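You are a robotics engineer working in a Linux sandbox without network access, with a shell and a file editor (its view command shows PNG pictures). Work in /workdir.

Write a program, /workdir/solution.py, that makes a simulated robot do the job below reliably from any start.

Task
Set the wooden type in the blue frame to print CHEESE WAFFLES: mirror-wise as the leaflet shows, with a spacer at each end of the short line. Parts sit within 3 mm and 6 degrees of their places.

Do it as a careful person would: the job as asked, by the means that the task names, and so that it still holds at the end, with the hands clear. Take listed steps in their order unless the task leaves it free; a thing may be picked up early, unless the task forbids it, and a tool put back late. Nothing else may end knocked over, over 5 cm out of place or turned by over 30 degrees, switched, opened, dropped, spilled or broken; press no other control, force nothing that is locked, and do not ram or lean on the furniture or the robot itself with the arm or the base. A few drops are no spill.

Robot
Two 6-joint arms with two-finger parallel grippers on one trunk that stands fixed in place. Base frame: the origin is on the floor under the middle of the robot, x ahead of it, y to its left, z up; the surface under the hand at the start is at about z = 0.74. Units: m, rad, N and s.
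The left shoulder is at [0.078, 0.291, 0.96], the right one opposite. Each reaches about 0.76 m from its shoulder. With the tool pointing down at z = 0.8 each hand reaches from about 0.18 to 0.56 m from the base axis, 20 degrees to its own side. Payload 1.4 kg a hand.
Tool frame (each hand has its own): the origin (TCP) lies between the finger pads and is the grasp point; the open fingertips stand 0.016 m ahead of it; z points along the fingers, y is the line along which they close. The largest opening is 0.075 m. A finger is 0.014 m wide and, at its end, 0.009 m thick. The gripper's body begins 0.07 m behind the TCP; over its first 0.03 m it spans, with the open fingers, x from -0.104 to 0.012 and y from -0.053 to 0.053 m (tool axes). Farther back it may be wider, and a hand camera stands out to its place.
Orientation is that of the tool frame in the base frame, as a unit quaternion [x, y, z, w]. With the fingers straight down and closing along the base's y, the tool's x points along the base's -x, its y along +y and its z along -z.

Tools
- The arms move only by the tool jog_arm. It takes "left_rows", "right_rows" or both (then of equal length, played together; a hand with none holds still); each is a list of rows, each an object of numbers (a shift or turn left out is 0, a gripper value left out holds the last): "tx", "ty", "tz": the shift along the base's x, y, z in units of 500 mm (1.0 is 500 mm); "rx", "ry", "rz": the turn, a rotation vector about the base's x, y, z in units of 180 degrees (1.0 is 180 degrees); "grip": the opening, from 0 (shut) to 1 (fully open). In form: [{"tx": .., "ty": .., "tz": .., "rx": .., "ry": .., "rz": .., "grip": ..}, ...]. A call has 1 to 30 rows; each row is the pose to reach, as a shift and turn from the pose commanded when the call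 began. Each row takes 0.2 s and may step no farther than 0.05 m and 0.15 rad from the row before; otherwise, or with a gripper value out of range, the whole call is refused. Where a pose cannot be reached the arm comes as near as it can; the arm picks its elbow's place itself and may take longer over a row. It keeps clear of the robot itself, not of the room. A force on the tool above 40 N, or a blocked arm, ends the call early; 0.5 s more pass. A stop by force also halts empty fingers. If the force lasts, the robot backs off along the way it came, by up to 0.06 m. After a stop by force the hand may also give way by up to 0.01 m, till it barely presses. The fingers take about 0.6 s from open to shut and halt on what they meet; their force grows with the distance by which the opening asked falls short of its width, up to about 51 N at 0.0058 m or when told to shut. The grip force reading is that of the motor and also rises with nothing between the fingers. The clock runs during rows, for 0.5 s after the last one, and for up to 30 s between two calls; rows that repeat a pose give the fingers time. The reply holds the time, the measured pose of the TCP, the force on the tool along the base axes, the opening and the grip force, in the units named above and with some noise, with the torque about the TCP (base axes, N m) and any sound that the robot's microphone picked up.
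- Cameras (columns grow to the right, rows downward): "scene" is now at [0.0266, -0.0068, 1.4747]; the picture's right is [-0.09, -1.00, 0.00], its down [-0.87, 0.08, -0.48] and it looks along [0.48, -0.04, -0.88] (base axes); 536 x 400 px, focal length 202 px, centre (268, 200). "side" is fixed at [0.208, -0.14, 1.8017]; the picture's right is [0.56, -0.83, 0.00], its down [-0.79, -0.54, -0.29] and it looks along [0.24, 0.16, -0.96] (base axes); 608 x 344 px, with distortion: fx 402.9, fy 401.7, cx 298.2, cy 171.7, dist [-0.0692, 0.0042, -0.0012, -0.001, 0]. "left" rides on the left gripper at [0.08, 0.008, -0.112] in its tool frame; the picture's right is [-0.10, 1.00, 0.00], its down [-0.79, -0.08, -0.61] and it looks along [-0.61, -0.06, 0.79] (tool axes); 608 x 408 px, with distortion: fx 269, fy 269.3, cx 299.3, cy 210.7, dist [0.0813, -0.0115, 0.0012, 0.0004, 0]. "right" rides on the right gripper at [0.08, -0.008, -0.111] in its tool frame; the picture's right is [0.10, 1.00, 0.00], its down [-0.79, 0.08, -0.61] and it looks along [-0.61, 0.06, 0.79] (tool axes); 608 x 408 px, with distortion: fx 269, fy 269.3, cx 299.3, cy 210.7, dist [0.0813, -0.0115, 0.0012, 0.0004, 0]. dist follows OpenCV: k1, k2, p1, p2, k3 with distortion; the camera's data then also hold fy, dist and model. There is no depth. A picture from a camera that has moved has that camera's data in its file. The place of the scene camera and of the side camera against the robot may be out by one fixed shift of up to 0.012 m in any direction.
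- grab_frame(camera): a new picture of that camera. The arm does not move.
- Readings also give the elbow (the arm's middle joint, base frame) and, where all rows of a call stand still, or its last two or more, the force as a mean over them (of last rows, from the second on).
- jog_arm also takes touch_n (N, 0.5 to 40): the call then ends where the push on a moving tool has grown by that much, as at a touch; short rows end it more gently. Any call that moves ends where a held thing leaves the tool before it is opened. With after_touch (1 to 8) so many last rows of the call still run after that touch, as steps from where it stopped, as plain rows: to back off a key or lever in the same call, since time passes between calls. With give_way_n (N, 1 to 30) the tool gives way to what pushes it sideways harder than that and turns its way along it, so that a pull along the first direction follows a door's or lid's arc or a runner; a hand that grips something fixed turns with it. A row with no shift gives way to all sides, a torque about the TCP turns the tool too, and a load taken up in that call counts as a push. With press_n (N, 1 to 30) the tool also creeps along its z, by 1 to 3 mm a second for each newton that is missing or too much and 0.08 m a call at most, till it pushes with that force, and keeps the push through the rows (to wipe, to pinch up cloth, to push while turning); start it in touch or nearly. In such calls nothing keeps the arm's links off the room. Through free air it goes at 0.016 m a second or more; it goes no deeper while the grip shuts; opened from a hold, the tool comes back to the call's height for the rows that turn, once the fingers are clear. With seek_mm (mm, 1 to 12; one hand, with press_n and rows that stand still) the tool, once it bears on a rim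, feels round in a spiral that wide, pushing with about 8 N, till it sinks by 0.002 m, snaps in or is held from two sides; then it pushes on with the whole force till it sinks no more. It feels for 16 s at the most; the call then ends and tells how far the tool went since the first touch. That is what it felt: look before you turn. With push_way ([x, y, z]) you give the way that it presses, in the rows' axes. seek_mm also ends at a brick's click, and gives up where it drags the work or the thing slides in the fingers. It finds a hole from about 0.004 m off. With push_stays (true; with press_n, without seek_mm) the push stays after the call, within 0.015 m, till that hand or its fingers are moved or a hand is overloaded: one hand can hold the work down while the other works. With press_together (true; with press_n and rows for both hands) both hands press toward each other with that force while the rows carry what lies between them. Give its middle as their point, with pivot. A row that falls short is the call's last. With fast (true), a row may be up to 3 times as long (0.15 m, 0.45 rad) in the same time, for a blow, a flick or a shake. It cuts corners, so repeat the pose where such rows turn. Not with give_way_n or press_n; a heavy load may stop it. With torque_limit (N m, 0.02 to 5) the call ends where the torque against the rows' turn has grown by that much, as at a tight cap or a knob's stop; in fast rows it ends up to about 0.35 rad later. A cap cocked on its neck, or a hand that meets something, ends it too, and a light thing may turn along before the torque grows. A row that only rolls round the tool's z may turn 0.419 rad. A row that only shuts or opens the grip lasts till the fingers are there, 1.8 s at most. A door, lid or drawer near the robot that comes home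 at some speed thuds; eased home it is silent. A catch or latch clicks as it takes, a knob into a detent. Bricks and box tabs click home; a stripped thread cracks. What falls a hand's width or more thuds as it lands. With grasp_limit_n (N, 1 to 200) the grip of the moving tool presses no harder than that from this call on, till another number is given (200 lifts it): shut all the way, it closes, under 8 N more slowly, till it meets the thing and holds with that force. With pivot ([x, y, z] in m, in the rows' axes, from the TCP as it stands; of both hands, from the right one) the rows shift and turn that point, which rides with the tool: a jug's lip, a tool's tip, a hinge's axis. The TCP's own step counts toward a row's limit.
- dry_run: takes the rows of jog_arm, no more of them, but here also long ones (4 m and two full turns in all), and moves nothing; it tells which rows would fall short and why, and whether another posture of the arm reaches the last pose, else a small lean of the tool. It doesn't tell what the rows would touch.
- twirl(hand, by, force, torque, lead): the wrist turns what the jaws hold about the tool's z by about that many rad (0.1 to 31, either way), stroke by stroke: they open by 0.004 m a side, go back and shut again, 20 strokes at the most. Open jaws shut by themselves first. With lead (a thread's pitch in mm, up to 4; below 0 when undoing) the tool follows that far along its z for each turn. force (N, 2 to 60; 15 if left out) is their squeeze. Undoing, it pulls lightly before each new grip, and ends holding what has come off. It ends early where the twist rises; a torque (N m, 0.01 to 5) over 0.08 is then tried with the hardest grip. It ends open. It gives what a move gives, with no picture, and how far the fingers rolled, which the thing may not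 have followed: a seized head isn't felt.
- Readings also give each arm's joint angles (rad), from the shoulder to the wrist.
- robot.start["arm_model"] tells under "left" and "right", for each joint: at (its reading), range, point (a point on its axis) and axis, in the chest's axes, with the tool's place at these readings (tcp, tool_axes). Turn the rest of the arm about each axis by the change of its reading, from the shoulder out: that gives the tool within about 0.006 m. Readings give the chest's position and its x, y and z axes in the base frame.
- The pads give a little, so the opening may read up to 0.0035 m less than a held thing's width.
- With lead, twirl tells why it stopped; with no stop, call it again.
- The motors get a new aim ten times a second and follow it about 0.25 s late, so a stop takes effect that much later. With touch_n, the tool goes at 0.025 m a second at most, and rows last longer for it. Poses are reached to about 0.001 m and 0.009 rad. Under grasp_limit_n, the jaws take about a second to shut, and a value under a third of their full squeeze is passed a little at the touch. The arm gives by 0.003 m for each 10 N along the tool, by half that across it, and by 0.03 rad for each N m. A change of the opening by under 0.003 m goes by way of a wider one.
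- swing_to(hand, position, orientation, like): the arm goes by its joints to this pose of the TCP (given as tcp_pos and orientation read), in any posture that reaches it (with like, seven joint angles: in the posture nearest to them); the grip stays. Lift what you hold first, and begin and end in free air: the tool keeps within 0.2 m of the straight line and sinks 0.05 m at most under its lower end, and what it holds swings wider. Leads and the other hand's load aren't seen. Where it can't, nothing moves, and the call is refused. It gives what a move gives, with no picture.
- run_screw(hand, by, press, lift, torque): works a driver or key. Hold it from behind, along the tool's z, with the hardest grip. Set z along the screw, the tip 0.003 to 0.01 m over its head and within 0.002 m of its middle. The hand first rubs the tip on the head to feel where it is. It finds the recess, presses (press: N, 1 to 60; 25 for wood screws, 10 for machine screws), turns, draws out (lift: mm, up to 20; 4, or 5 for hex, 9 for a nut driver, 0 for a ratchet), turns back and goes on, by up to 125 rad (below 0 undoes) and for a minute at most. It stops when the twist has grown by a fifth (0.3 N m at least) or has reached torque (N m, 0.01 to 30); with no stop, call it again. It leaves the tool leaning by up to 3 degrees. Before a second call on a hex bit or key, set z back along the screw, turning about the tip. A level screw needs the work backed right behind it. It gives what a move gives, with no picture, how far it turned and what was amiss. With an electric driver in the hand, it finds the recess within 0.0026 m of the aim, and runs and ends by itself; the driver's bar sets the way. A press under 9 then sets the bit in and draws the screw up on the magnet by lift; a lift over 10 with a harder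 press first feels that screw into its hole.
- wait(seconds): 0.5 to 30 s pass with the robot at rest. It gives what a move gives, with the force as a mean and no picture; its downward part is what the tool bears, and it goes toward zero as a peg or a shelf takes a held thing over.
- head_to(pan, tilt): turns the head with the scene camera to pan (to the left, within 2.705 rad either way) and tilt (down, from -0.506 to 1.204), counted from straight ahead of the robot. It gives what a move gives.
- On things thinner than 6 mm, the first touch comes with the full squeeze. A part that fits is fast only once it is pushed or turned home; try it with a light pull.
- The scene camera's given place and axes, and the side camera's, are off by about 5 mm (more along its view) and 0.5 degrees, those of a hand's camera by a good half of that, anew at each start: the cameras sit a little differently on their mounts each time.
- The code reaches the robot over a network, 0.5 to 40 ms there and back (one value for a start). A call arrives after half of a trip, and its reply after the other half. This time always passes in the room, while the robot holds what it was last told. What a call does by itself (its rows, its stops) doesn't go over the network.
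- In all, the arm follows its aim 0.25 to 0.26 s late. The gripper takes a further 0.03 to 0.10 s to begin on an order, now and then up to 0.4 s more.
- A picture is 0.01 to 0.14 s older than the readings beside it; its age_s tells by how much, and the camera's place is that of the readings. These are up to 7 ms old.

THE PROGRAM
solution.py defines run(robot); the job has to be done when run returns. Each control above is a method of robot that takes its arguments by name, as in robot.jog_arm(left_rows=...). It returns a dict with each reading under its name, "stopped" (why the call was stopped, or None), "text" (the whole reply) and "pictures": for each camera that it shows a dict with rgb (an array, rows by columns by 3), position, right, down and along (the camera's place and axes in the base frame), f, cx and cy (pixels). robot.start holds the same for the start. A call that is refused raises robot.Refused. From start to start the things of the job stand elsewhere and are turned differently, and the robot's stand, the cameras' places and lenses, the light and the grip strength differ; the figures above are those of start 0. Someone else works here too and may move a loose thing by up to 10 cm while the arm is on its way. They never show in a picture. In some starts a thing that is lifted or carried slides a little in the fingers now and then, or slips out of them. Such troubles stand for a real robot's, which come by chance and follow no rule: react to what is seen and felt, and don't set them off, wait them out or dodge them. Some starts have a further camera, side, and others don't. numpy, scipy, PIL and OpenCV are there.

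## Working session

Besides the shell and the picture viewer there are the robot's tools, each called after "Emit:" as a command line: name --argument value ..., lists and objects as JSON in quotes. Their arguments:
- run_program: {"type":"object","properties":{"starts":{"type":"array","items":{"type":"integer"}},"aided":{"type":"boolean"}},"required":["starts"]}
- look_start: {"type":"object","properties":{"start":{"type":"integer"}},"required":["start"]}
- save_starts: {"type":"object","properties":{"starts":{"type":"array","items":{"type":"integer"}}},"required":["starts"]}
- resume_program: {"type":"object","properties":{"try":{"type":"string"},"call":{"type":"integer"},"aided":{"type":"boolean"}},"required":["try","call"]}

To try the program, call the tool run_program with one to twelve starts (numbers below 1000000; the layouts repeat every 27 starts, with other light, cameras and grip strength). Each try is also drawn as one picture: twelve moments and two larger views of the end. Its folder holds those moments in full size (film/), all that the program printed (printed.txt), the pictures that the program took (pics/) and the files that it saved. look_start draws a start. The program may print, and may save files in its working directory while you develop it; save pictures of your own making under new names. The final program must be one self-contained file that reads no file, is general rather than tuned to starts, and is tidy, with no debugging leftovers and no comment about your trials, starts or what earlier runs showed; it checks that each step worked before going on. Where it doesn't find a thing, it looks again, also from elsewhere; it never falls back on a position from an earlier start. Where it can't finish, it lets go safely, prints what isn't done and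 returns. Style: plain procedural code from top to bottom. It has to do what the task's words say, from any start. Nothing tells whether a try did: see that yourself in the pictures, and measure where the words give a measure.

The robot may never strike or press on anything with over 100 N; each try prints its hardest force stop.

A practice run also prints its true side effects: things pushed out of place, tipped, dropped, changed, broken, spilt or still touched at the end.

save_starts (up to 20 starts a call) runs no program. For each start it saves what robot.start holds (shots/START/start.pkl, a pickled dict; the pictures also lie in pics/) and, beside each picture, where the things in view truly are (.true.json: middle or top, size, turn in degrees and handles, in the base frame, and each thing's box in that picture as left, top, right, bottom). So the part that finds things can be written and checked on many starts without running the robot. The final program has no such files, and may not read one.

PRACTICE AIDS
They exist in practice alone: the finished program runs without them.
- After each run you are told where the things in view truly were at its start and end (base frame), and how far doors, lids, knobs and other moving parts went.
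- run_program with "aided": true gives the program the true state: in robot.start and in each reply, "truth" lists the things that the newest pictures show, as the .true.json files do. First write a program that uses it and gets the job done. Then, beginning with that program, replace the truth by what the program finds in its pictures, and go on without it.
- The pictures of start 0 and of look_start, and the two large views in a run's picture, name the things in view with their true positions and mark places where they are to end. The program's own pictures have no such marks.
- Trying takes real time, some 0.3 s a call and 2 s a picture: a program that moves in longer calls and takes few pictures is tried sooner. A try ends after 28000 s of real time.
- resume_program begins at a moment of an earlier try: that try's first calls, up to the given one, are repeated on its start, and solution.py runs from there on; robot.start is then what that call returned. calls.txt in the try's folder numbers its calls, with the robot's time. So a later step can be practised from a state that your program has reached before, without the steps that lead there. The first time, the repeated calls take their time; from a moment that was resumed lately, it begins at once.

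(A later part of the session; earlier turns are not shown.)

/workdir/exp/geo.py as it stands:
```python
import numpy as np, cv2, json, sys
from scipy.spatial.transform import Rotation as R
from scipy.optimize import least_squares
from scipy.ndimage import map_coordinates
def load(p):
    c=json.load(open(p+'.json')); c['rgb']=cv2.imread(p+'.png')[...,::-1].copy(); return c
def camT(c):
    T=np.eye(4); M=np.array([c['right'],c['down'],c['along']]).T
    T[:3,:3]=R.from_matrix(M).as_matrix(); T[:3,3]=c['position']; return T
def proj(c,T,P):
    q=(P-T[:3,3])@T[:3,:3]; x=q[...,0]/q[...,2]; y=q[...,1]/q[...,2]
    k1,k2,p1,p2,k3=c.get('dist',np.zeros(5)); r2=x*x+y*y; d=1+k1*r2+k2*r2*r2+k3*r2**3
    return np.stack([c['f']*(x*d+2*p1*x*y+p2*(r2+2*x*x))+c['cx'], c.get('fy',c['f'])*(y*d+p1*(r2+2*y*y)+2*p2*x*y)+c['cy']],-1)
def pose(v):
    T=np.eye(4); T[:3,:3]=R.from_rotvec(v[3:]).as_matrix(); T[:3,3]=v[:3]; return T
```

View /workdir/view/a.png

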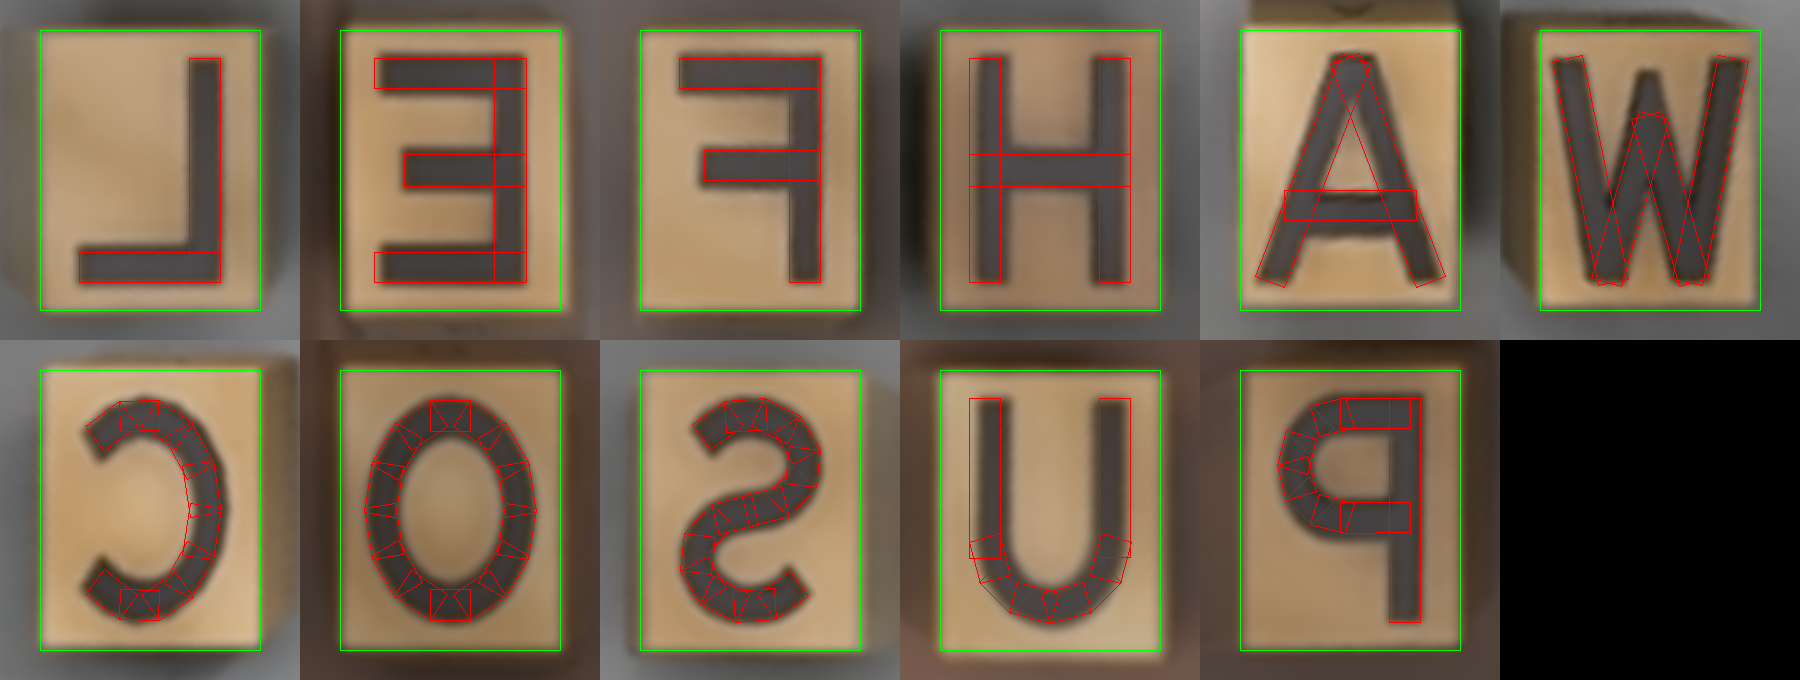

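```bash
cd /workdir; ls; echo ------; cat exp/core.py; echo ------; cat exp/vis.py
```

```text
exp
pics
runs
shots
solution.py
start0
view
------
import numpy as np, cv2
from scipy.spatial.transform import Rotation
HANDS=('left','right'); SIDE={'left':1,'right':-1}
UPPER,FORE,BEND,WRIST,HAND,OFFSET=0.264,0.252,0.2415,0.074,0.166,0.044
LOW=np.array([-2.5,-1.53,0.45,-1.53,-1.53,-2.059]); HIGH=np.array([2.5,2.05,3.05,1.53,1.53,2.059])
def shift(x,y,z):
    T=np.eye(4); T[:3,3]=x,y,z; return T
def turn(axis,a):
    T=np.eye(4); i,j=(axis+1)%3,(axis+2)%3
    T[i,i]=T[j,j]=np.cos(a); T[j,i]=np.sin(a); T[i,j]=-np.sin(a); return T
def twist(v):
    T=np.eye(4); T[:3,:3]=cv2.Rodrigues(np.array(v[3:],float))[0]; T[:3,3]=v[:3]; return T
def untwist(T): return np.r_[T[:3,3],Rotation.from_matrix(T[:3,:3]).as_rotvec()]
def inv(T): return np.linalg.inv(T)
def apply(T,P): return np.asarray(P,float)@T[:3,:3].T+T[:3,3]
def step(T1,T0): return np.r_[T1[:3,3]-T0[:3,3],Rotation.from_matrix(T1[:3,:3]@T0[:3,:3].T).as_rotvec()]
def forward(hand,q):
    return (shift(.06,.3*SIDE[hand],.96)@turn(2,q[0])@shift(.02,0,0)@turn(1,q[1])@shift(0,0,UPPER)@turn(1,q[2]-BEND)@shift(0,0,FORE)
        @turn(1,q[3]+BEND)@shift(0,0,WRIST)@turn(0,q[4])@shift(0,0,HAND)@turn(2,q[5])@shift(OFFSET,0,0))
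def inverse(hand,T):
    x,z=T[...,:3,0],T[...,:3,2]
    w=T[...,:3,3]-OFFSET*x-HAND*z-[.06,.3*SIDE[hand],.96]
    q0=np.arctan2(w[...,1],w[...,0]); c,s=np.cos(q0),np.sin(q0)
    q4=np.arcsin(np.clip(s*z[...,0]-c*z[...,1],-1,1))
    p=np.arctan2(c*z[...,0]+s*z[...,1],z[...,2])%(2*np.pi)
    r=np.hypot(w[...,0],w[...,1])-.02-WRIST*np.sin(p); h=w[...,2]-WRIST*np.cos(p)
    e=np.arccos(np.clip((r*r+h*h-UPPER**2-FORE**2)/(2*UPPER*FORE),-1,1))
    q1=np.arctan2(r,h)-np.arctan2(FORE*np.sin(e),UPPER+FORE*np.cos(e))
    xr,xt=c*x[...,0]+s*x[...,1],c*x[...,1]-s*x[...,0]
    q5=np.arctan2(np.sin(q4)*(xr*np.sin(p)+x[...,2]*np.cos(p))+xt*np.cos(q4),xr*np.cos(p)-x[...,2]*np.sin(p))
    return np.stack([q0,q1,e+BEND,p-q1-e-BEND,q4,q5],-1)
def joints(r,hand):
    a=r[hand+'_joint angles']; s=-SIDE[hand]
    return np.array([s*a[0],a[1],a[3],a[4],s*(a[5]-np.pi/2),s*a[6]])
DOWN=np.diag([-1.,1,-1,1])
def toolpose(p,yaw,pitch=0,roll=0): return shift(*p)@turn(2,yaw)@DOWN@turn(1,pitch)@turn(0,roll)
def slack(q): return np.minimum(q-LOW,HIGH-q).min(-1)
------
from core import *
TABLE,RIM=0.74,0.762
def mount(hand):
    s=SIDE[hand]
    return shift(.0801,.0079*s,-.1113)@turn(1,-.6565)@turn(0,.06*s)@turn(2,np.pi/2+.082*s)
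def lens(p):
    K=np.array([[p['f'],0,p['cx']],[0,p.get('fy',p['f']),p['cy']],[0,0,1.]])
    return K,np.array(p.get('dist',np.zeros(5)),float)
def pixels(pic,P):
    """camera-frame points -> pixels"""
    z=np.maximum(P[...,2],1e-3); x=np.clip(P[...,0]/z,-1.7,1.7); y=np.clip(P[...,1]/z,-1.7,1.7)
    k1,k2,p1,p2,k3=pic['dist']; r=x*x+y*y; d=1+r*(k1+r*(k2+r*k3)); K=pic['K']
    return np.stack([K[0,0]*(x*d+2*p1*x*y+p2*(r+2*x*x))+K[0,2],K[1,1]*(y*d+p1*(r+2*y*y)+2*p2*x*y)+K[1,2]],-1)
def project(pic,P): return pixels(pic,apply(inv(pic['pose']),P))
def sample(img,uv,border=cv2.BORDER_CONSTANT):
    uv=uv.astype(np.float32); return cv2.remap(img,uv[...,0],uv[...,1],cv2.INTER_LINEAR,borderMode=border)
def balance(rgb):
    img=rgb.astype(np.float32); px=img[:rgb.shape[0]*3//4:3,::3].reshape(-1,3); px=px[(px.min(1)>55)&(px.max(1)<235)]
    tint=np.log(px/px[:,1:2]); mid=np.zeros(3)
    for r in(.25,.12,.06):
        near=np.abs(tint-mid).max(1)<r
        if near.sum()>50: mid=np.median(tint[near],0); level=np.median(px[near,1])
    return (img/np.exp(mid)*128/level).astype(np.float32)
def blueness(img): return (img[...,2]-img[...,0])/(img[...,2]+img[...,0]+20)
def picture(p,pose=None):
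    K,d=lens(p)
    if pose is None:
        pose=shift(*p['position']); pose[:3,:3]=Rotation.from_matrix(np.array([p['right'],p['down'],p['along']]).T).as_matrix()
    return dict(img=balance(p['rgb']),K=K,dist=d,pose=pose)

BODY=0.021; RELIEF=0.002; STROKE=0.0031
def arc(cx,cy,rx,ry,a0,a1,n):
    return [(cx+rx*np.cos(a),cy+ry*np.sin(a)) for a in np.radians(np.linspace(a0,a1,n+1))]
GLYPH={'L':[[(-5.5,9.7),(-5.5,-9.7),(5.5,-9.7)]],
 'E':[[(6,9.7),(-6,9.7),(-6,-9.7),(6,-9.7)],[(-6,0),(3,0)]],
 'F':[[(5.5,9.7),(-5.5,9.7),(-5.5,-9.7)],[(-5.5,.5),(3,.5)]],
 'H':[[(-6.5,9.7),(-6.5,-9.7)],[(6.5,9.7),(6.5,-9.7)],[(-6.5,0),(6.5,0)]],
 'A':[[(-7.5,-9.7),(0,9.7),(7.5,-9.7)],[(-5,-3.5),(5,-3.5)]],
 'W':[[(-8,9.7),(-4,-9.7),(0,4),(4,-9.7),(8,9.7)]],
 'C':[arc(1,0,6.5,9.7,50,310,10)],
 'O':[arc(0,0,7,9.7,0,360,14)],
 'S':[arc(0,4.85,5.5,4.85,35,270,7),arc(0,-4.85,5.5,4.85,90,-145,7)],
 'U':[[(-6.5,9.7)]+arc(0,-3.2,6.5,6.5,180,360,6)+[(6.5,9.7)]],
 'P':[[(-5.5,-9.7),(-5.5,9.7)]+arc(.5,4.5,5.2,5.2,90,-90,6)+[(-5.5,-.7)]]}
def strokes(lines,w=None,cap=1.):
    w=w or STROKE; quads=[]
    for line in lines:
        pts=np.array(line)*[-1e-3,1e-3]
        for i,(a,b) in enumerate(zip(pts,pts[1:])):
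            t=(b-a)/np.linalg.norm(b-a)*w/2; n=np.array([-t[1],t[0]]); k=cap if np.linalg.norm(b-a)>.006 else .3
            quads.append([a-k*t+n,b+k*t+n,b+k*t-n,a-k*t-n])
    return np.array(quads)
FACES=[(1,3,7,5),(0,2,6,4),(2,3,7,6),(0,1,5,4),(4,5,7,6),(0,1,3,2)]
NORMALS=np.array([(1,0,0),(-1,0,0),(0,1,0),(0,-1,0),(0,0,1),(0,0,-1)],float)
def solid(size,quads=None,relief=None):
    sx,sy,sz=size; relief=relief or RELIEF
    corners=np.array([(x*sx/2,y*sy/2,z*sz) for z in(0,1) for y in(-1,1) for x in(-1,1)])
    letter=np.zeros((0,8,3)) if quads is None else np.concatenate([np.dstack([quads,np.full(quads.shape[:2],z)]) for z in(sz,sz+relief)],1)
    return dict(size=np.array(size),corners=corners,letter=letter)
SHAPE={k:solid((.022,.028,BODY),strokes(v)) for k,v in GLYPH.items()}; SHAPE['spacer']=solid((.011,.028,.02))
FINE=4
def draw(pic,shape,T,box):
    """T part in camera frame. Returns a label image, FINE times finer than the picture."""
    u0,v0,w,h=box; label=np.zeros((h*FINE,w*FINE),np.uint8)
    def px(P): return np.round(((pixels(pic,apply(T,P))-(u0,v0)+.5)*FINE-.5)*16).astype(np.int32)
    eye=inv(T)[:3,3]; c=px(shape['corners']); top=False
    for k,face in enumerate(FACES):
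        if (eye-shape['corners'][face[0]])@NORMALS[k]>0:
            cv2.fillConvexPoly(label,c[list(face)],k+1,shift=4); top|=k==4
    if top and len(shape['letter']):
        prisms=px(shape['letter'])
        for p in prisms: cv2.fillConvexPoly(label,cv2.convexHull(p),7,shift=4)
        for p in prisms: cv2.fillConvexPoly(label,p[4:],8,shift=4)
    return label
def blur(a,s): return cv2.GaussianBlur(a,(0,0),s)
def shrink(a,s): return blur(cv2.resize(a,None,fx=1/FINE,fy=1/FINE,interpolation=cv2.INTER_AREA),s)
def compare(pic,shape,T,soft):
    """Colours the faces of the part posed at T from the picture; returns what is needed to judge and improve T."""
    uv=pixels(pic,apply(T,shape['corners'])); H,W=pic['img'].shape[:2]; pad=int(8+3*soft)
    lo=np.maximum(np.floor(uv.min(0)).astype(int)-pad,0); hi=np.minimum(np.ceil(uv.max(0)).astype(int)+pad,(W,H))
    if (hi-lo).min()<2*pad or (hi-lo).max()>260: return None
    box=(*lo,*(hi-lo)); cut=np.s_[lo[1]:hi[1],lo[0]:hi[0]]
    img=blur(pic['img'][cut],soft) if soft else pic['img'][cut]; s=np.hypot(soft,.6)
    label=draw(pic,shape,T,box); ids=np.flatnonzero(np.bincount(label.ravel())>20); ids=ids[ids>0]
    if not len(ids): return None
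    cover=np.stack([shrink((label==k).astype(np.float32),s) for k in ids],-1); inside=cover.sum(-1)
    seen=pic['free'][cut] if 'free' in pic else np.ones(inside.shape,np.float32)
    out=(blur(inside,1+soft/2)<.03).astype(np.float32)+1e-6
    back=blur(img*out[...,None],2.5+soft)/blur(out,2.5+soft)[...,None]
    weight=(blur(inside,1)>.03)*seen
    if (inside*seen).sum()<30: return None
    v,u=np.mgrid[-1:1:label.shape[0]//FINE*1j,-1:1:label.shape[1]//FINE*1j]
    A=np.concatenate([cover,(cover*u[...,None])[...,ids<7],(cover*v[...,None])[...,ids<7]],-1).reshape(inside.size,-1)
    b=(img-back*(1-inside)[...,None]).reshape(-1,3); w=weight.ravel()
    ridge=np.diag(np.r_[np.full(len(ids),.01),np.full(A.shape[1]-len(ids),.5)])
    coef=np.linalg.solve((A.T*w)@A+ridge,(A.T*w)@b); resid=(b-A@coef).reshape(img.shape)
    colours=np.zeros((256,1,4),np.float32); colours[ids,0,:3]=(cover.reshape(inside.size,-1).T@(A@coef))/np.maximum((cover*inside[...,None]).sum((0,1)),1e-3)[:,None]; colours[ids,0,:3]=coef[:len(ids)]; colours[ids,0,3]=1
    k=len(ids); nb=(ids<7).sum(); cu=(cover*u[...,None]).sum((0,1))/cover.sum((0,1)); cv=(cover*v[...,None]).sum((0,1))/cover.sum((0,1))
    colours[ids[:nb],0,:3]+=coef[k:k+nb]*cu[:nb,None]+coef[k+nb:]*cv[:nb,None]
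    def paint(T2,shape2=shape):
        l=draw(pic,shape2,T2,box); a=shrink(cv2.LUT(cv2.merge([l]*4),colours),s)
        return a[...,:3]+back*(1-a[...,3:])
    return dict(resid=resid,weight=weight,paint=paint,colours=colours[:9,0,:3],ids=ids,img=img,inside=inside,cover=cover,back=back)
def fit_part(pic,shape,T,sigma,softs=(2,1.2,.6,0,0,0),extra=None):
    """T: part in the camera frame; sigma: how far it may be off, in its own axes about its top's middle."""
    top=shift(0,0,shape['size'][2]); start=T@top; x=np.zeros(6)
    for soft in softs:
        T=start@twist(x)@inv(top); c=compare(pic,shape,T,soft)
        if c is None: return None
        d=np.r_[[.002*T[2,3]]*3,[.1*T[2,3]]*3]*np.array([1,1,1,1,1,1.])
        J=np.stack([(c['paint'](start@twist(x+e)@inv(top))-c['paint'](start@twist(x-e)@inv(top))).reshape(-1,3)/(2*e.sum()) for e in np.diag(d)],-1)
        r=c['resid'].reshape(-1,3); e2=(r*r).sum(1); w=c['weight'].ravel(); scale=max(np.median(e2[w>0]),12)
        w=w/(1+e2/(6*scale))/(scale*6*(1+soft*soft)); Jw=(J*w[:,None,None]).reshape(-1,6)
        H=Jw.T@J.reshape(-1,6)+np.diag(1/np.square(sigma))
        x+=np.linalg.solve(H,Jw.T@r.ravel()-x/np.square(sigma))*1.2
    T=start@twist(x)@inv(top)
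    return dict(T=T,x=x,cov=np.linalg.inv(H),c=c,rms=np.sqrt((e2*c['weight'].ravel()).sum()/c['weight'].sum()/3))
```

```bash
cd /workdir; cat solution.py; echo ------; cat exp/fr.py; echo -----; cat exp/g3.py; echo ----; cat exp/g4.py; ls exp runs view
```

```text
import numpy as np, pickle, sys
sys.path.insert(0,'/workdir/exp')
from core import *
LOG=[]
def rec(tag,r,**k):
    r=dict(r); r.pop('text',None)
    if tag!='start': r.pop('truth',None)
    r['pictures']={c:{a:b for a,b in p.items()} for c,p in r['pictures'].items()}
    LOG.append(dict(tag=tag,r=r,**k)); return r
def run(robot):
    try: go(robot)
    finally: pickle.dump(LOG,open('log.pkl','wb'))
def go(robot):
    s=rec('start',robot.start); rng=np.random.default_rng(1)
    fr=[t for t in s['truth'] if 'frame' in t['name']][0]['centre']
    A={h:dict(q=joints(s,h),lead=np.array([[-7,-16,-38,-8,-15,-17],[7,36,3,15,15,17]])*1e-3) for h in HANDS}
    def swing(h,T):
        r=rec('swing',robot.swing_to(hand=h,position=T[:3,3].tolist(),orientation=Rotation.from_matrix(T[:3,:3]).as_quat().tolist()),h=h,T=T)
        A[h].update(cmd=T,q=joints(r,h))
    def move(h,goal,tag='move',n=None):
        a=A[h]; q0=a['q']; d=goal-q0; old=inverse(h,a['cmd'])-q0
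        lead=np.where(np.abs(d)<.002,old,np.where(d>0,a['lead'][1],a['lead'][0]))
        if n is None:
            st=step(forward(h,goal),forward(h,q0)); n=int(max(np.linalg.norm(st[:3])/.025,np.abs(d).max()/.08,np.linalg.norm(st[3:])/.08))+2
        u=np.linspace(0,1,n+1)[1:]; w=np.minimum(1,np.arange(1,n+1)/2)
        Ts=[forward(h,q0+d*(1-np.cos(np.pi*t))/2+old+(lead-old)*k) for t,k in zip(u,w)]
        Ts.append(Ts[-1])
        while Ts:
            part,Ts=Ts[:30],Ts[30:]
            rows=[dict(zip(['tx','ty','tz','rx','ry','rz'],(step(T,a['cmd'])/([.5]*3+[np.pi]*3)).tolist())) for T in part]
            r=robot.jog_arm(**{h+'_rows':rows,'fast':True} if n>3 else {h+'_rows':rows}); a['cmd']=part[-1]
        q=joints(r,h); qc=inverse(h,a['cmd']); rec(tag,r,h=h,goal=goal,q0=q0,qc=qc,q=q)
        for j in range(6):
            if abs(d[j])>.01: k=int(d[j]>0); a['lead'][k,j]+=.4*(qc[j]-q[j]-a['lead'][k,j])
        a['q']=q
    def look(h,tag='grab',**k): rec(tag,robot.grab_frame(camera=h),h=h,**k)
    for h in HANDS: swing(h,toolpose([.25,.35*SIDE[h],.95],0))
    for h in HANDS:
        n=0
        while n<14:
            T=toolpose([0,0,0],rng.uniform(-2.6,2.6),rng.uniform(-.3,.5),rng.normal(0,.1))
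            hgt=rng.uniform(.06,.2); cd=T[:3,:3]@[-.35,0,.94]
            T[:3,3]=np.array(fr)+np.r_[rng.normal(0,.02,2),0]-cd*(hgt+.11)/-cd[2]-T[:3,:3]@[.08,0,-.112]
            q=inverse(h,T)
            if T[2,3]<.83 or slack(q)<.1 or T[0,3]<.28: continue
            move(h,q); look(h); n+=1
            if n%2==0:
                for k in range(2):
                    T=forward(h,A[h]['q']); T=shift(*rng.normal(0,.003,3))@T@twist(np.r_[0,0,0,rng.normal(0,.015,3)])
                    move(h,inverse(h,T),'fine',2); look(h)
        for t in s['truth']+EXTRA:
            p=np.array(t['centre'])
            if 'frame' in t['name'] or (p[1]-fr[1])*SIDE[h]<0: continue
            got=0
            for k in range(200):
                T=toolpose([0,0,0],rng.uniform(-2.6,2.6),rng.uniform(0,.4))
                T[:3,3]=p+[0,0,.075]+T[:3,:3]@[-.02,0,0]
                q=inverse(h,T); cam=apply(T,[.12,0,-.13]); body=apply(T,[-.11,0,-.09])
                if slack(q)<.1 or min(cam[0],body[0])<.22 or max(cam[0],body[0])>fr[0]+.2 or min(cam[1],body[1])<fr[1]-.47: continue
                move(h,q); look(h,'close',thing=t); got+=1
                if got==(3 if t['name'][7] in 'houpl' else 1): break
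        swing(h,toolpose([.25,.35*SIDE[h],.95],0))
EXTRA=[dict(name='letter u block',centre=[.462,.129,.757]),dict(name='letter p block',centre=[.465,-.225,.757]),dict(name='letter o block',centre=[.385,.24,.757])]
------
from geo import *
def rectedges(x0,x1,y0,y1,out,trim,step=.003):
    P=[];N=[];K=[]
    for k,(a,b,n) in enumerate([((x0,y0),(x1,y0),(0,-1)),((x0,y1),(x1,y1),(0,1)),((x0,y0),(x0,y1),(-1,0)),((x1,y0),(x1,y1),(1,0))]):
        a=np.array(a);b=np.array(b);L=np.linalg.norm(b-a)
        for t in np.linspace(trim,L-trim,max(3,int(L/(step if k<2 else step/2)))):
            P.append(np.r_[a+(b-a)*t/L,0]);N.append(np.r_[np.array(n)*out,0]);K.append(k)
    return np.array(P),np.array(N),np.array(K)
def model(L=.0785,W=.0142,c=.027,OX=.094,OY=.058):
    parts=[rectedges(-OX,OX,-OY,OY,1,.006),rectedges(-L,L,c-W,c+W,-1,.003),rectedges(-L,L,-c-W,-c+W,-1,.003)]
    return np.vstack([p[0] for p in parts]),np.vstack([p[1] for p in parts]),np.concatenate([p[2]+4*i for i,p in enumerate(parts)])
P0,N0,K0=model()
def samp(img,uv):
    return cv2.remap(img,uv[...,0].astype(np.float32),uv[...,1].astype(np.float32),cv2.INTER_CUBIC,borderMode=cv2.BORDER_REPLICATE)
def blue(img):
    return (img[...,2]-img[...,0])/(img[...,2]+img[...,0]+20)
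def measure(c,img,T,w):
    uv=proj(c,T,P0); tang=np.cross(N0,[0,0,1.]); d=proj(c,T,P0+tang*1e-3)-uv; n=np.stack([-d[:,1],d[:,0]],1); n/=np.linalg.norm(n,axis=1)[:,None]
    n*=np.sign(((proj(c,T,P0+N0*1e-3)-uv)*n).sum(1))[:,None]
    q=(P0-T[:3,3])@T[:3,:3]
    ok=(q[:,2]>.03)&(np.abs(q[:,0]/q[:,2])<1.3)&(np.abs(q[:,1]/q[:,2])<1)&(uv[:,0]>5)&(uv[:,0]<602)&(uv[:,1]>5)&(uv[:,1]<402)
    ts=np.arange(-w-4,w+4.01,.5); tg=np.stack([-n[:,1],n[:,0]],1)
    pr=sum(samp(img,np.clip(uv[:,None]+ts[None,:,None]*n[:,None]+o*tg[:,None],-1,1e3)) for o in(-1,0,1))/3
    g=np.linalg.norm(pr[:,2:]-pr[:,:-2],axis=2)[:,7:-7]
    ins=pr[:,3:-13]; out=pr[:,13:-3]
    good=(blue(ins)>.17)&((ins[...,2]-ins[...,0])*.8>(out[...,2]-out[...,0]))
    pk=np.zeros_like(good); pk[:,1:-1]=(g[:,1:-1]>=g[:,:-2])&(g[:,1:-1]>=g[:,2:])&(g[:,1:-1]>8)
    t=ts[8:-8]
    sc=np.where(pk&good,np.minimum(g,25)*(ins[...,2]-ins[...,0])*np.exp(-.5*(t/w)**2),0); i=np.clip(sc.argmax(1),1,g.shape[1]-2); r=np.arange(len(i))
    ok&=sc.max(1)>0
    a,b,d=g[r,i-1],g[r,i],g[r,i+1]; off=t[i]+.25*(a-d)/np.minimum(a-2*b+d,-1e-6)
    return ok,uv+off[:,None]*n,n
def fit(c,T):
    img=c['rgb'].astype(np.float32); B=cv2.GaussianBlur((blue(img)>.17).astype(np.float32),(0,0),2)
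    gx,gy=np.meshgrid(np.arange(-.102,.1021,.004),np.arange(-.066,.0661,.004)); G=np.stack([gx.ravel(),gy.ravel(),0*gx.ravel()],1)
    wt=np.where((abs(G[:,0])<.094)&(abs(G[:,1])<.058)&~((abs(G[:,0])<.0785)&(abs(abs(G[:,1])-.027)<.014)),1.,-1.)
    best=(-1e9,)
    for a in np.radians(np.arange(-8,8.1,2)):
        for dx in np.arange(-.033,.0331,.003):
            Ts=pose(np.array([0,0,0,0,0,a])); dy=np.arange(-.033,.0331,.003)
            Q=(G@Ts[:3,:3].T)[None]+np.stack([dx+0*dy,dy,0*dy],1)[:,None]
            uv=np.clip(proj(c,T,Q),-5,1e3).astype(np.float32); v=cv2.remap(B,uv[...,0],uv[...,1],cv2.INTER_LINEAR)@wt
            if v.max()>best[0]: best=(v.max(),pose(np.array([dx,dy[v.argmax()],0,0,0,a])))
    T=np.linalg.inv(best[1])@T
    for w in(14,10,6,4,2.5,2.5):
        ok,m,n=measure(c,img,T,w)
        s=least_squares(lambda x:((proj(c,pose(x)@T,P0[ok])-m[ok])*n[ok]).sum(1),np.zeros(6),loss='cauchy',f_scale=w/6,x_scale=[1e-3]*3+[1e-2]*3)
        T=pose(s.x)@T
    k=np.abs(s.fun)<1; idx=np.flatnonzero(ok)[k]
    return T,idx,m[idx],n[idx],s.fun[k].std(),k.mean()
if __name__=='__main__':
    import pickle
    for run in sys.argv[1:]:
        L=pickle.load(open(f'../runs/{run}/log.pkl','rb')); t=[t for t in L[0]['r']['truth'] if 'frame' in t['name']][0]
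        F=pose(np.array([*t['centre'][:2],.762,0,0,np.radians(t['yaw'])])); out=[]
        for i,e in enumerate(L):
            if e['tag']=='grab':
                c=e['r']['pictures'][e['h']]; T0=np.linalg.inv(F)@camT(c)
                T,idx,m,n,sd,fr=fit(c,T0); out.append(dict(h=e['h'],c={k:v for k,v in c.items() if k!='rgb'},T=T,T0=T0,F=F,idx=idx,m=m,n=n,sd=sd,fr=fr,r=L[i-1]['r'],cmd=L[i-1]['T'],i=i))
        print(run,[(len(o['idx']),round(o['sd'],2),round(float(o['fr']),2)) for o in out if o['fr']<.9 or o['sd']>.3], np.median([o['sd'] for o in out]))
        pickle.dump((L[0]['r']['arm_model'],out),open(f'fit_{run}.pkl','wb'))
-----
import pickle,time,sys
from vis import *
np.set_printoptions(precision=1,suppress=True,linewidth=200)
for h in HANDS: print(untwist(mount(h))*1e3)
out=[]
for run in ['006_start0','006_start27','006_start54','006_start81']:
    L=pickle.load(open(f'../runs/{run}/log.pkl','rb'))
    for i,e in enumerate(L):
        if e['tag']!='close': continue
        t=e['thing']; k='spacer' if 'spacer' in t['name'] else t['name'][7].upper()
        pic=picture(e['r']['pictures'][e['h']])
        if k=='spacer': continue
        # coarse: template search on the top plane
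        z=t['centre'][2]+.011; g=np.arange(-.05,.05,.001); X,Y=np.meshgrid(g,g)
        top=sample(pic['img'],project(pic,np.stack([X+t['centre'][0],Y+t['centre'][1],0*X+z],-1)))[...,0]
        best=(-1,)
        for a in np.radians(np.arange(0,360,6)):
            tp=np.zeros((160,160),np.uint8); m=np.zeros((160,160),np.uint8); Rm=turn(2,a)[:2,:2]
            f=lambda P:np.round((P@Rm.T/.00025+79.5)*16).astype(np.int32)
            cv2.fillConvexPoly(m,f(SHAPE[k]['corners'][[0,1,3,2],:2]),255,shift=4); tp[m>0]=255
            for q in SHAPE[k]['letter']: cv2.fillConvexPoly(tp,f(q[:4,:2]),60,shift=4)
            tp=cv2.resize(tp,(40,40),interpolation=cv2.INTER_AREA).astype(np.float32); m=(cv2.resize(m,(40,40),interpolation=cv2.INTER_AREA)>250).astype(np.float32)
            r=np.nan_to_num(cv2.matchTemplate(top,tp,cv2.TM_CCOEFF_NORMED,mask=m),posinf=0,neginf=0); j=np.unravel_index(r.argmax(),r.shape)
            if r.max()>best[0]: best=(r.max(),a,g[j[1]]+.0195,g[j[0]]+.0195)
        if best[0]<.6: continue
        W=shift(t['centre'][0]+best[2],t['centre'][1]+best[3],z-.023)@turn(2,best[1]); t0=time.time()
        f=fit_part(pic,SHAPE[k],inv(pic['pose'])@W,[.01,.01,.01,.08,.08,.1],(2,2,1.2,1.2,.6,.6,0,0,0))
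        if f is None: continue
        if run=='006_start0': print(k,round(best[0],2),f['x']*1e3,np.sqrt(np.diag(f['cov']))*1e3,round(f['rms'],1),round(time.time()-t0,2))
        out.append((k,pic,f['T'],f['rms'],run))
pickle.dump(out,open('close.pkl','wb'))
----
import pickle
from vis import *
D=pickle.load(open('close.pkl','rb')); tiles=[]
for k in GLYPH:
    X,Y=np.meshgrid(np.arange(-.015,.015,.0001),np.arange(.017,-.017,-.0001)); P=np.stack([X,Y,0*X+.0225],-1)
    d=sorted([d for d in D if d[0]==k],key=lambda d:d[3])[:10]
    im=np.mean([cv2.remap(p['img'],*np.moveaxis(pixels(p,apply(T,P)).astype(np.float32),-1,0),cv2.INTER_CUBIC) for _,p,T,_,_ in d],0).clip(0,255).astype(np.uint8) if d else np.zeros(X.shape+(3,),np.uint8)
    for q in SHAPE[k]['letter']: cv2.polylines(im,[np.round(np.c_[q[:4,0]+.015,.017-q[:4,1]]/.0001).astype(np.int32)],True,(255,0,0))
    cv2.rectangle(im,(40,30),(260,310),(0,255,0)); tiles.append(im); print(k,len(d),end='; ')
tiles.append(0*im)
cv2.imwrite('../view/a.png',np.vstack([np.hstack(tiles[:6]),np.hstack(tiles[6:])])[...,::-1])
exp:
__pycache__
a1.py
a2.py
a3.py
a4.py
a5.py
close.pkl
core.py
fit_005_start0.pkl
fit_005_start26.pkl
fit_006_start0.pkl
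fit_006_start27.pkl
fit_006_start54.pkl
fit_006_start81.pkl
fr.py
g1.py
g2.py
g3.py
g4.py
geo.py
k1.py
k2.py
kin.py
m1.py
m2.py
o1.txt
o2.txt
v1.py
vis.py

runs:
003_start1
004_start0
005_start0
005_start26
006_start0
006_start27
006_start54
006_start81

view:
a.png
b.png
leaf.png
s0_left.png
s0_right.png
s0_scene.png
s0_side.png
side_0.png
side_1.png
side_2.png
```

View /workdir/start0/pics/000_scene.png

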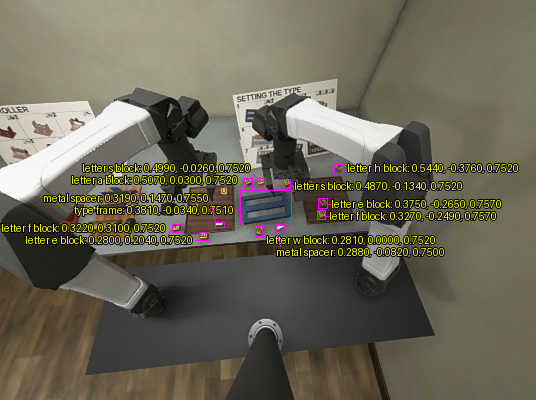

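View /workdir/start0/pics/000_right.png

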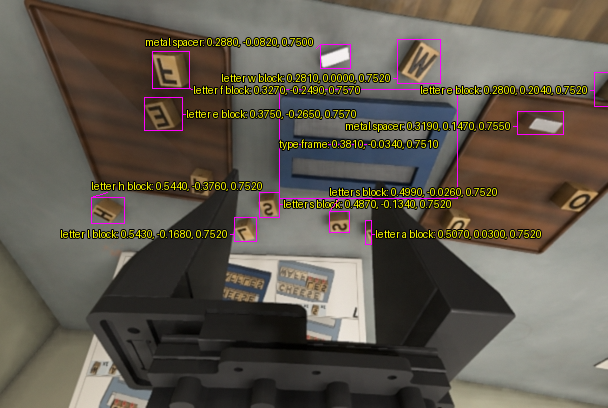

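View /workdir/view/a.png

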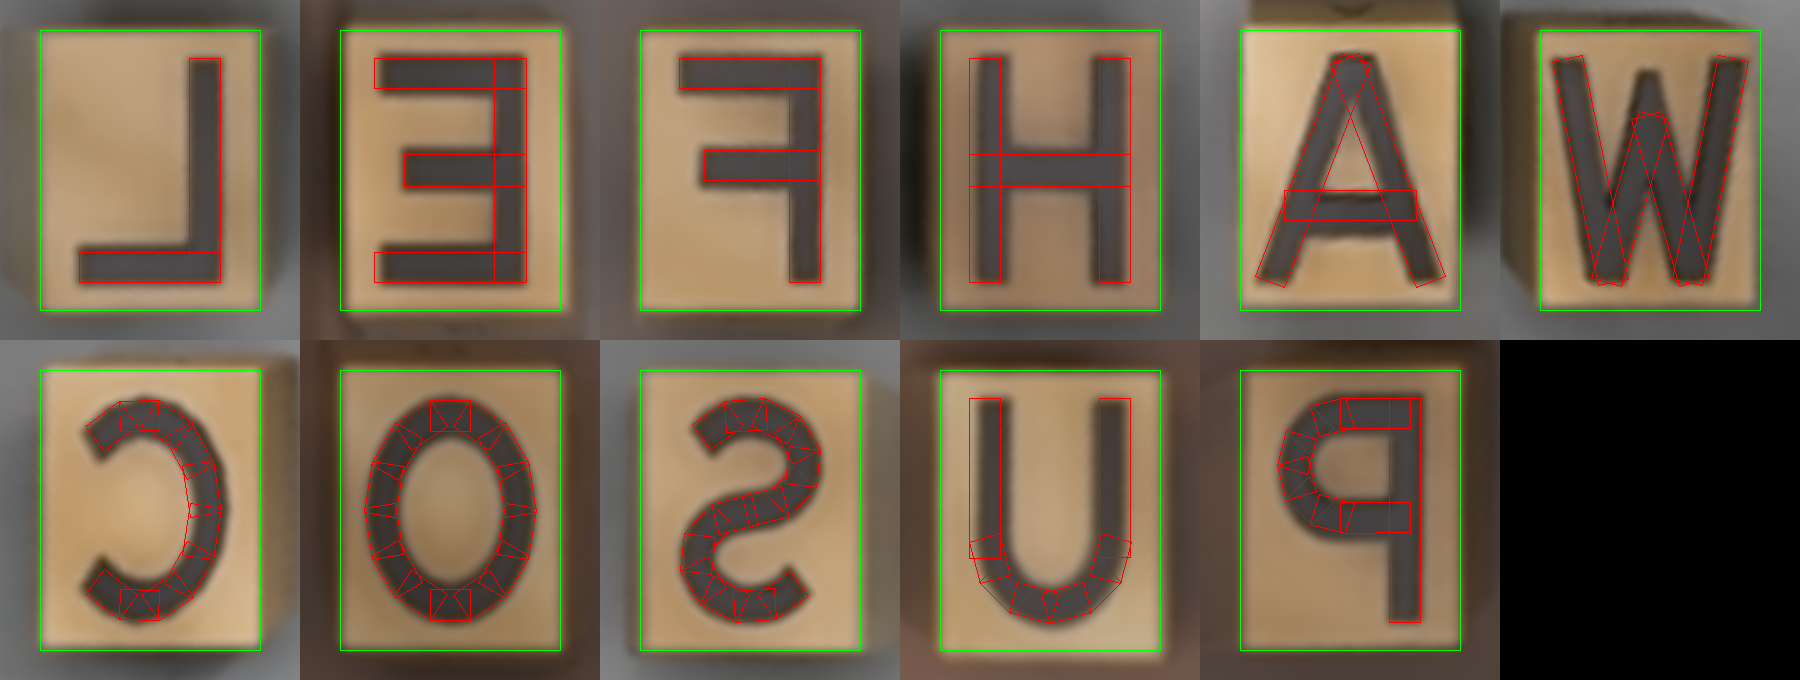

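```bash
cd /workdir/exp; cat > v2.py <<'E'
import pickle
from vis import *
ims=[]
L=pickle.load(open('../runs/005_start0/log.pkl','rb'))
print([ (e['tag'],e.get('h')) for e in L if 'grip' in e['tag']])
g=[e for e in L if e['tag']=='gripgrab']
ims+=[g[1]['r']['pictures'][g[1]['h']]['rgb'],g[-1]['r']['pictures'][g[-1]['h']]['rgb']]
L=pickle.load(open('../runs/006_start54/log.pkl','rb'))
g=[e for e in L if e['tag']=='grab']
ims+=[g[i]['r']['pictures'][g[i]['h']]['rgb'] for i in(0,5,30,41)]
cv2.imwrite('../view/a.png',np.vstack([np.hstack(ims[:3]),np.hstack(ims[3:])])[...,::-1])
E
python3 v2.py; ls ../runs/006_start0 | head -20; head -8 ../runs/006_start0/calls.txt | cut -c1-300
```

```text
[('grip', None), ('gripgrab', 'left'), ('gripgrab', 'right'), ('grip', None), ('gripgrab', 'left'), ('gripgrab', 'right'), ('grip', None), ('gripgrab', 'left'), ('gripgrab', 'right'), ('grip', None), ('gripgrab', 'left'), ('gripgrab', 'right')]
calls.txt
film
film.png
log.pkl
pics
printed.txt
solution.py
1 1.3 s swing_to
2 2.5 s swing_to
3 7.4 s jog_arm
4 7.4 s grab_frame
5 12.8 s jog_arm
6 12.8 s grab_frame
7 13.9 s jog_arm
8 13.9 s grab_frame
```

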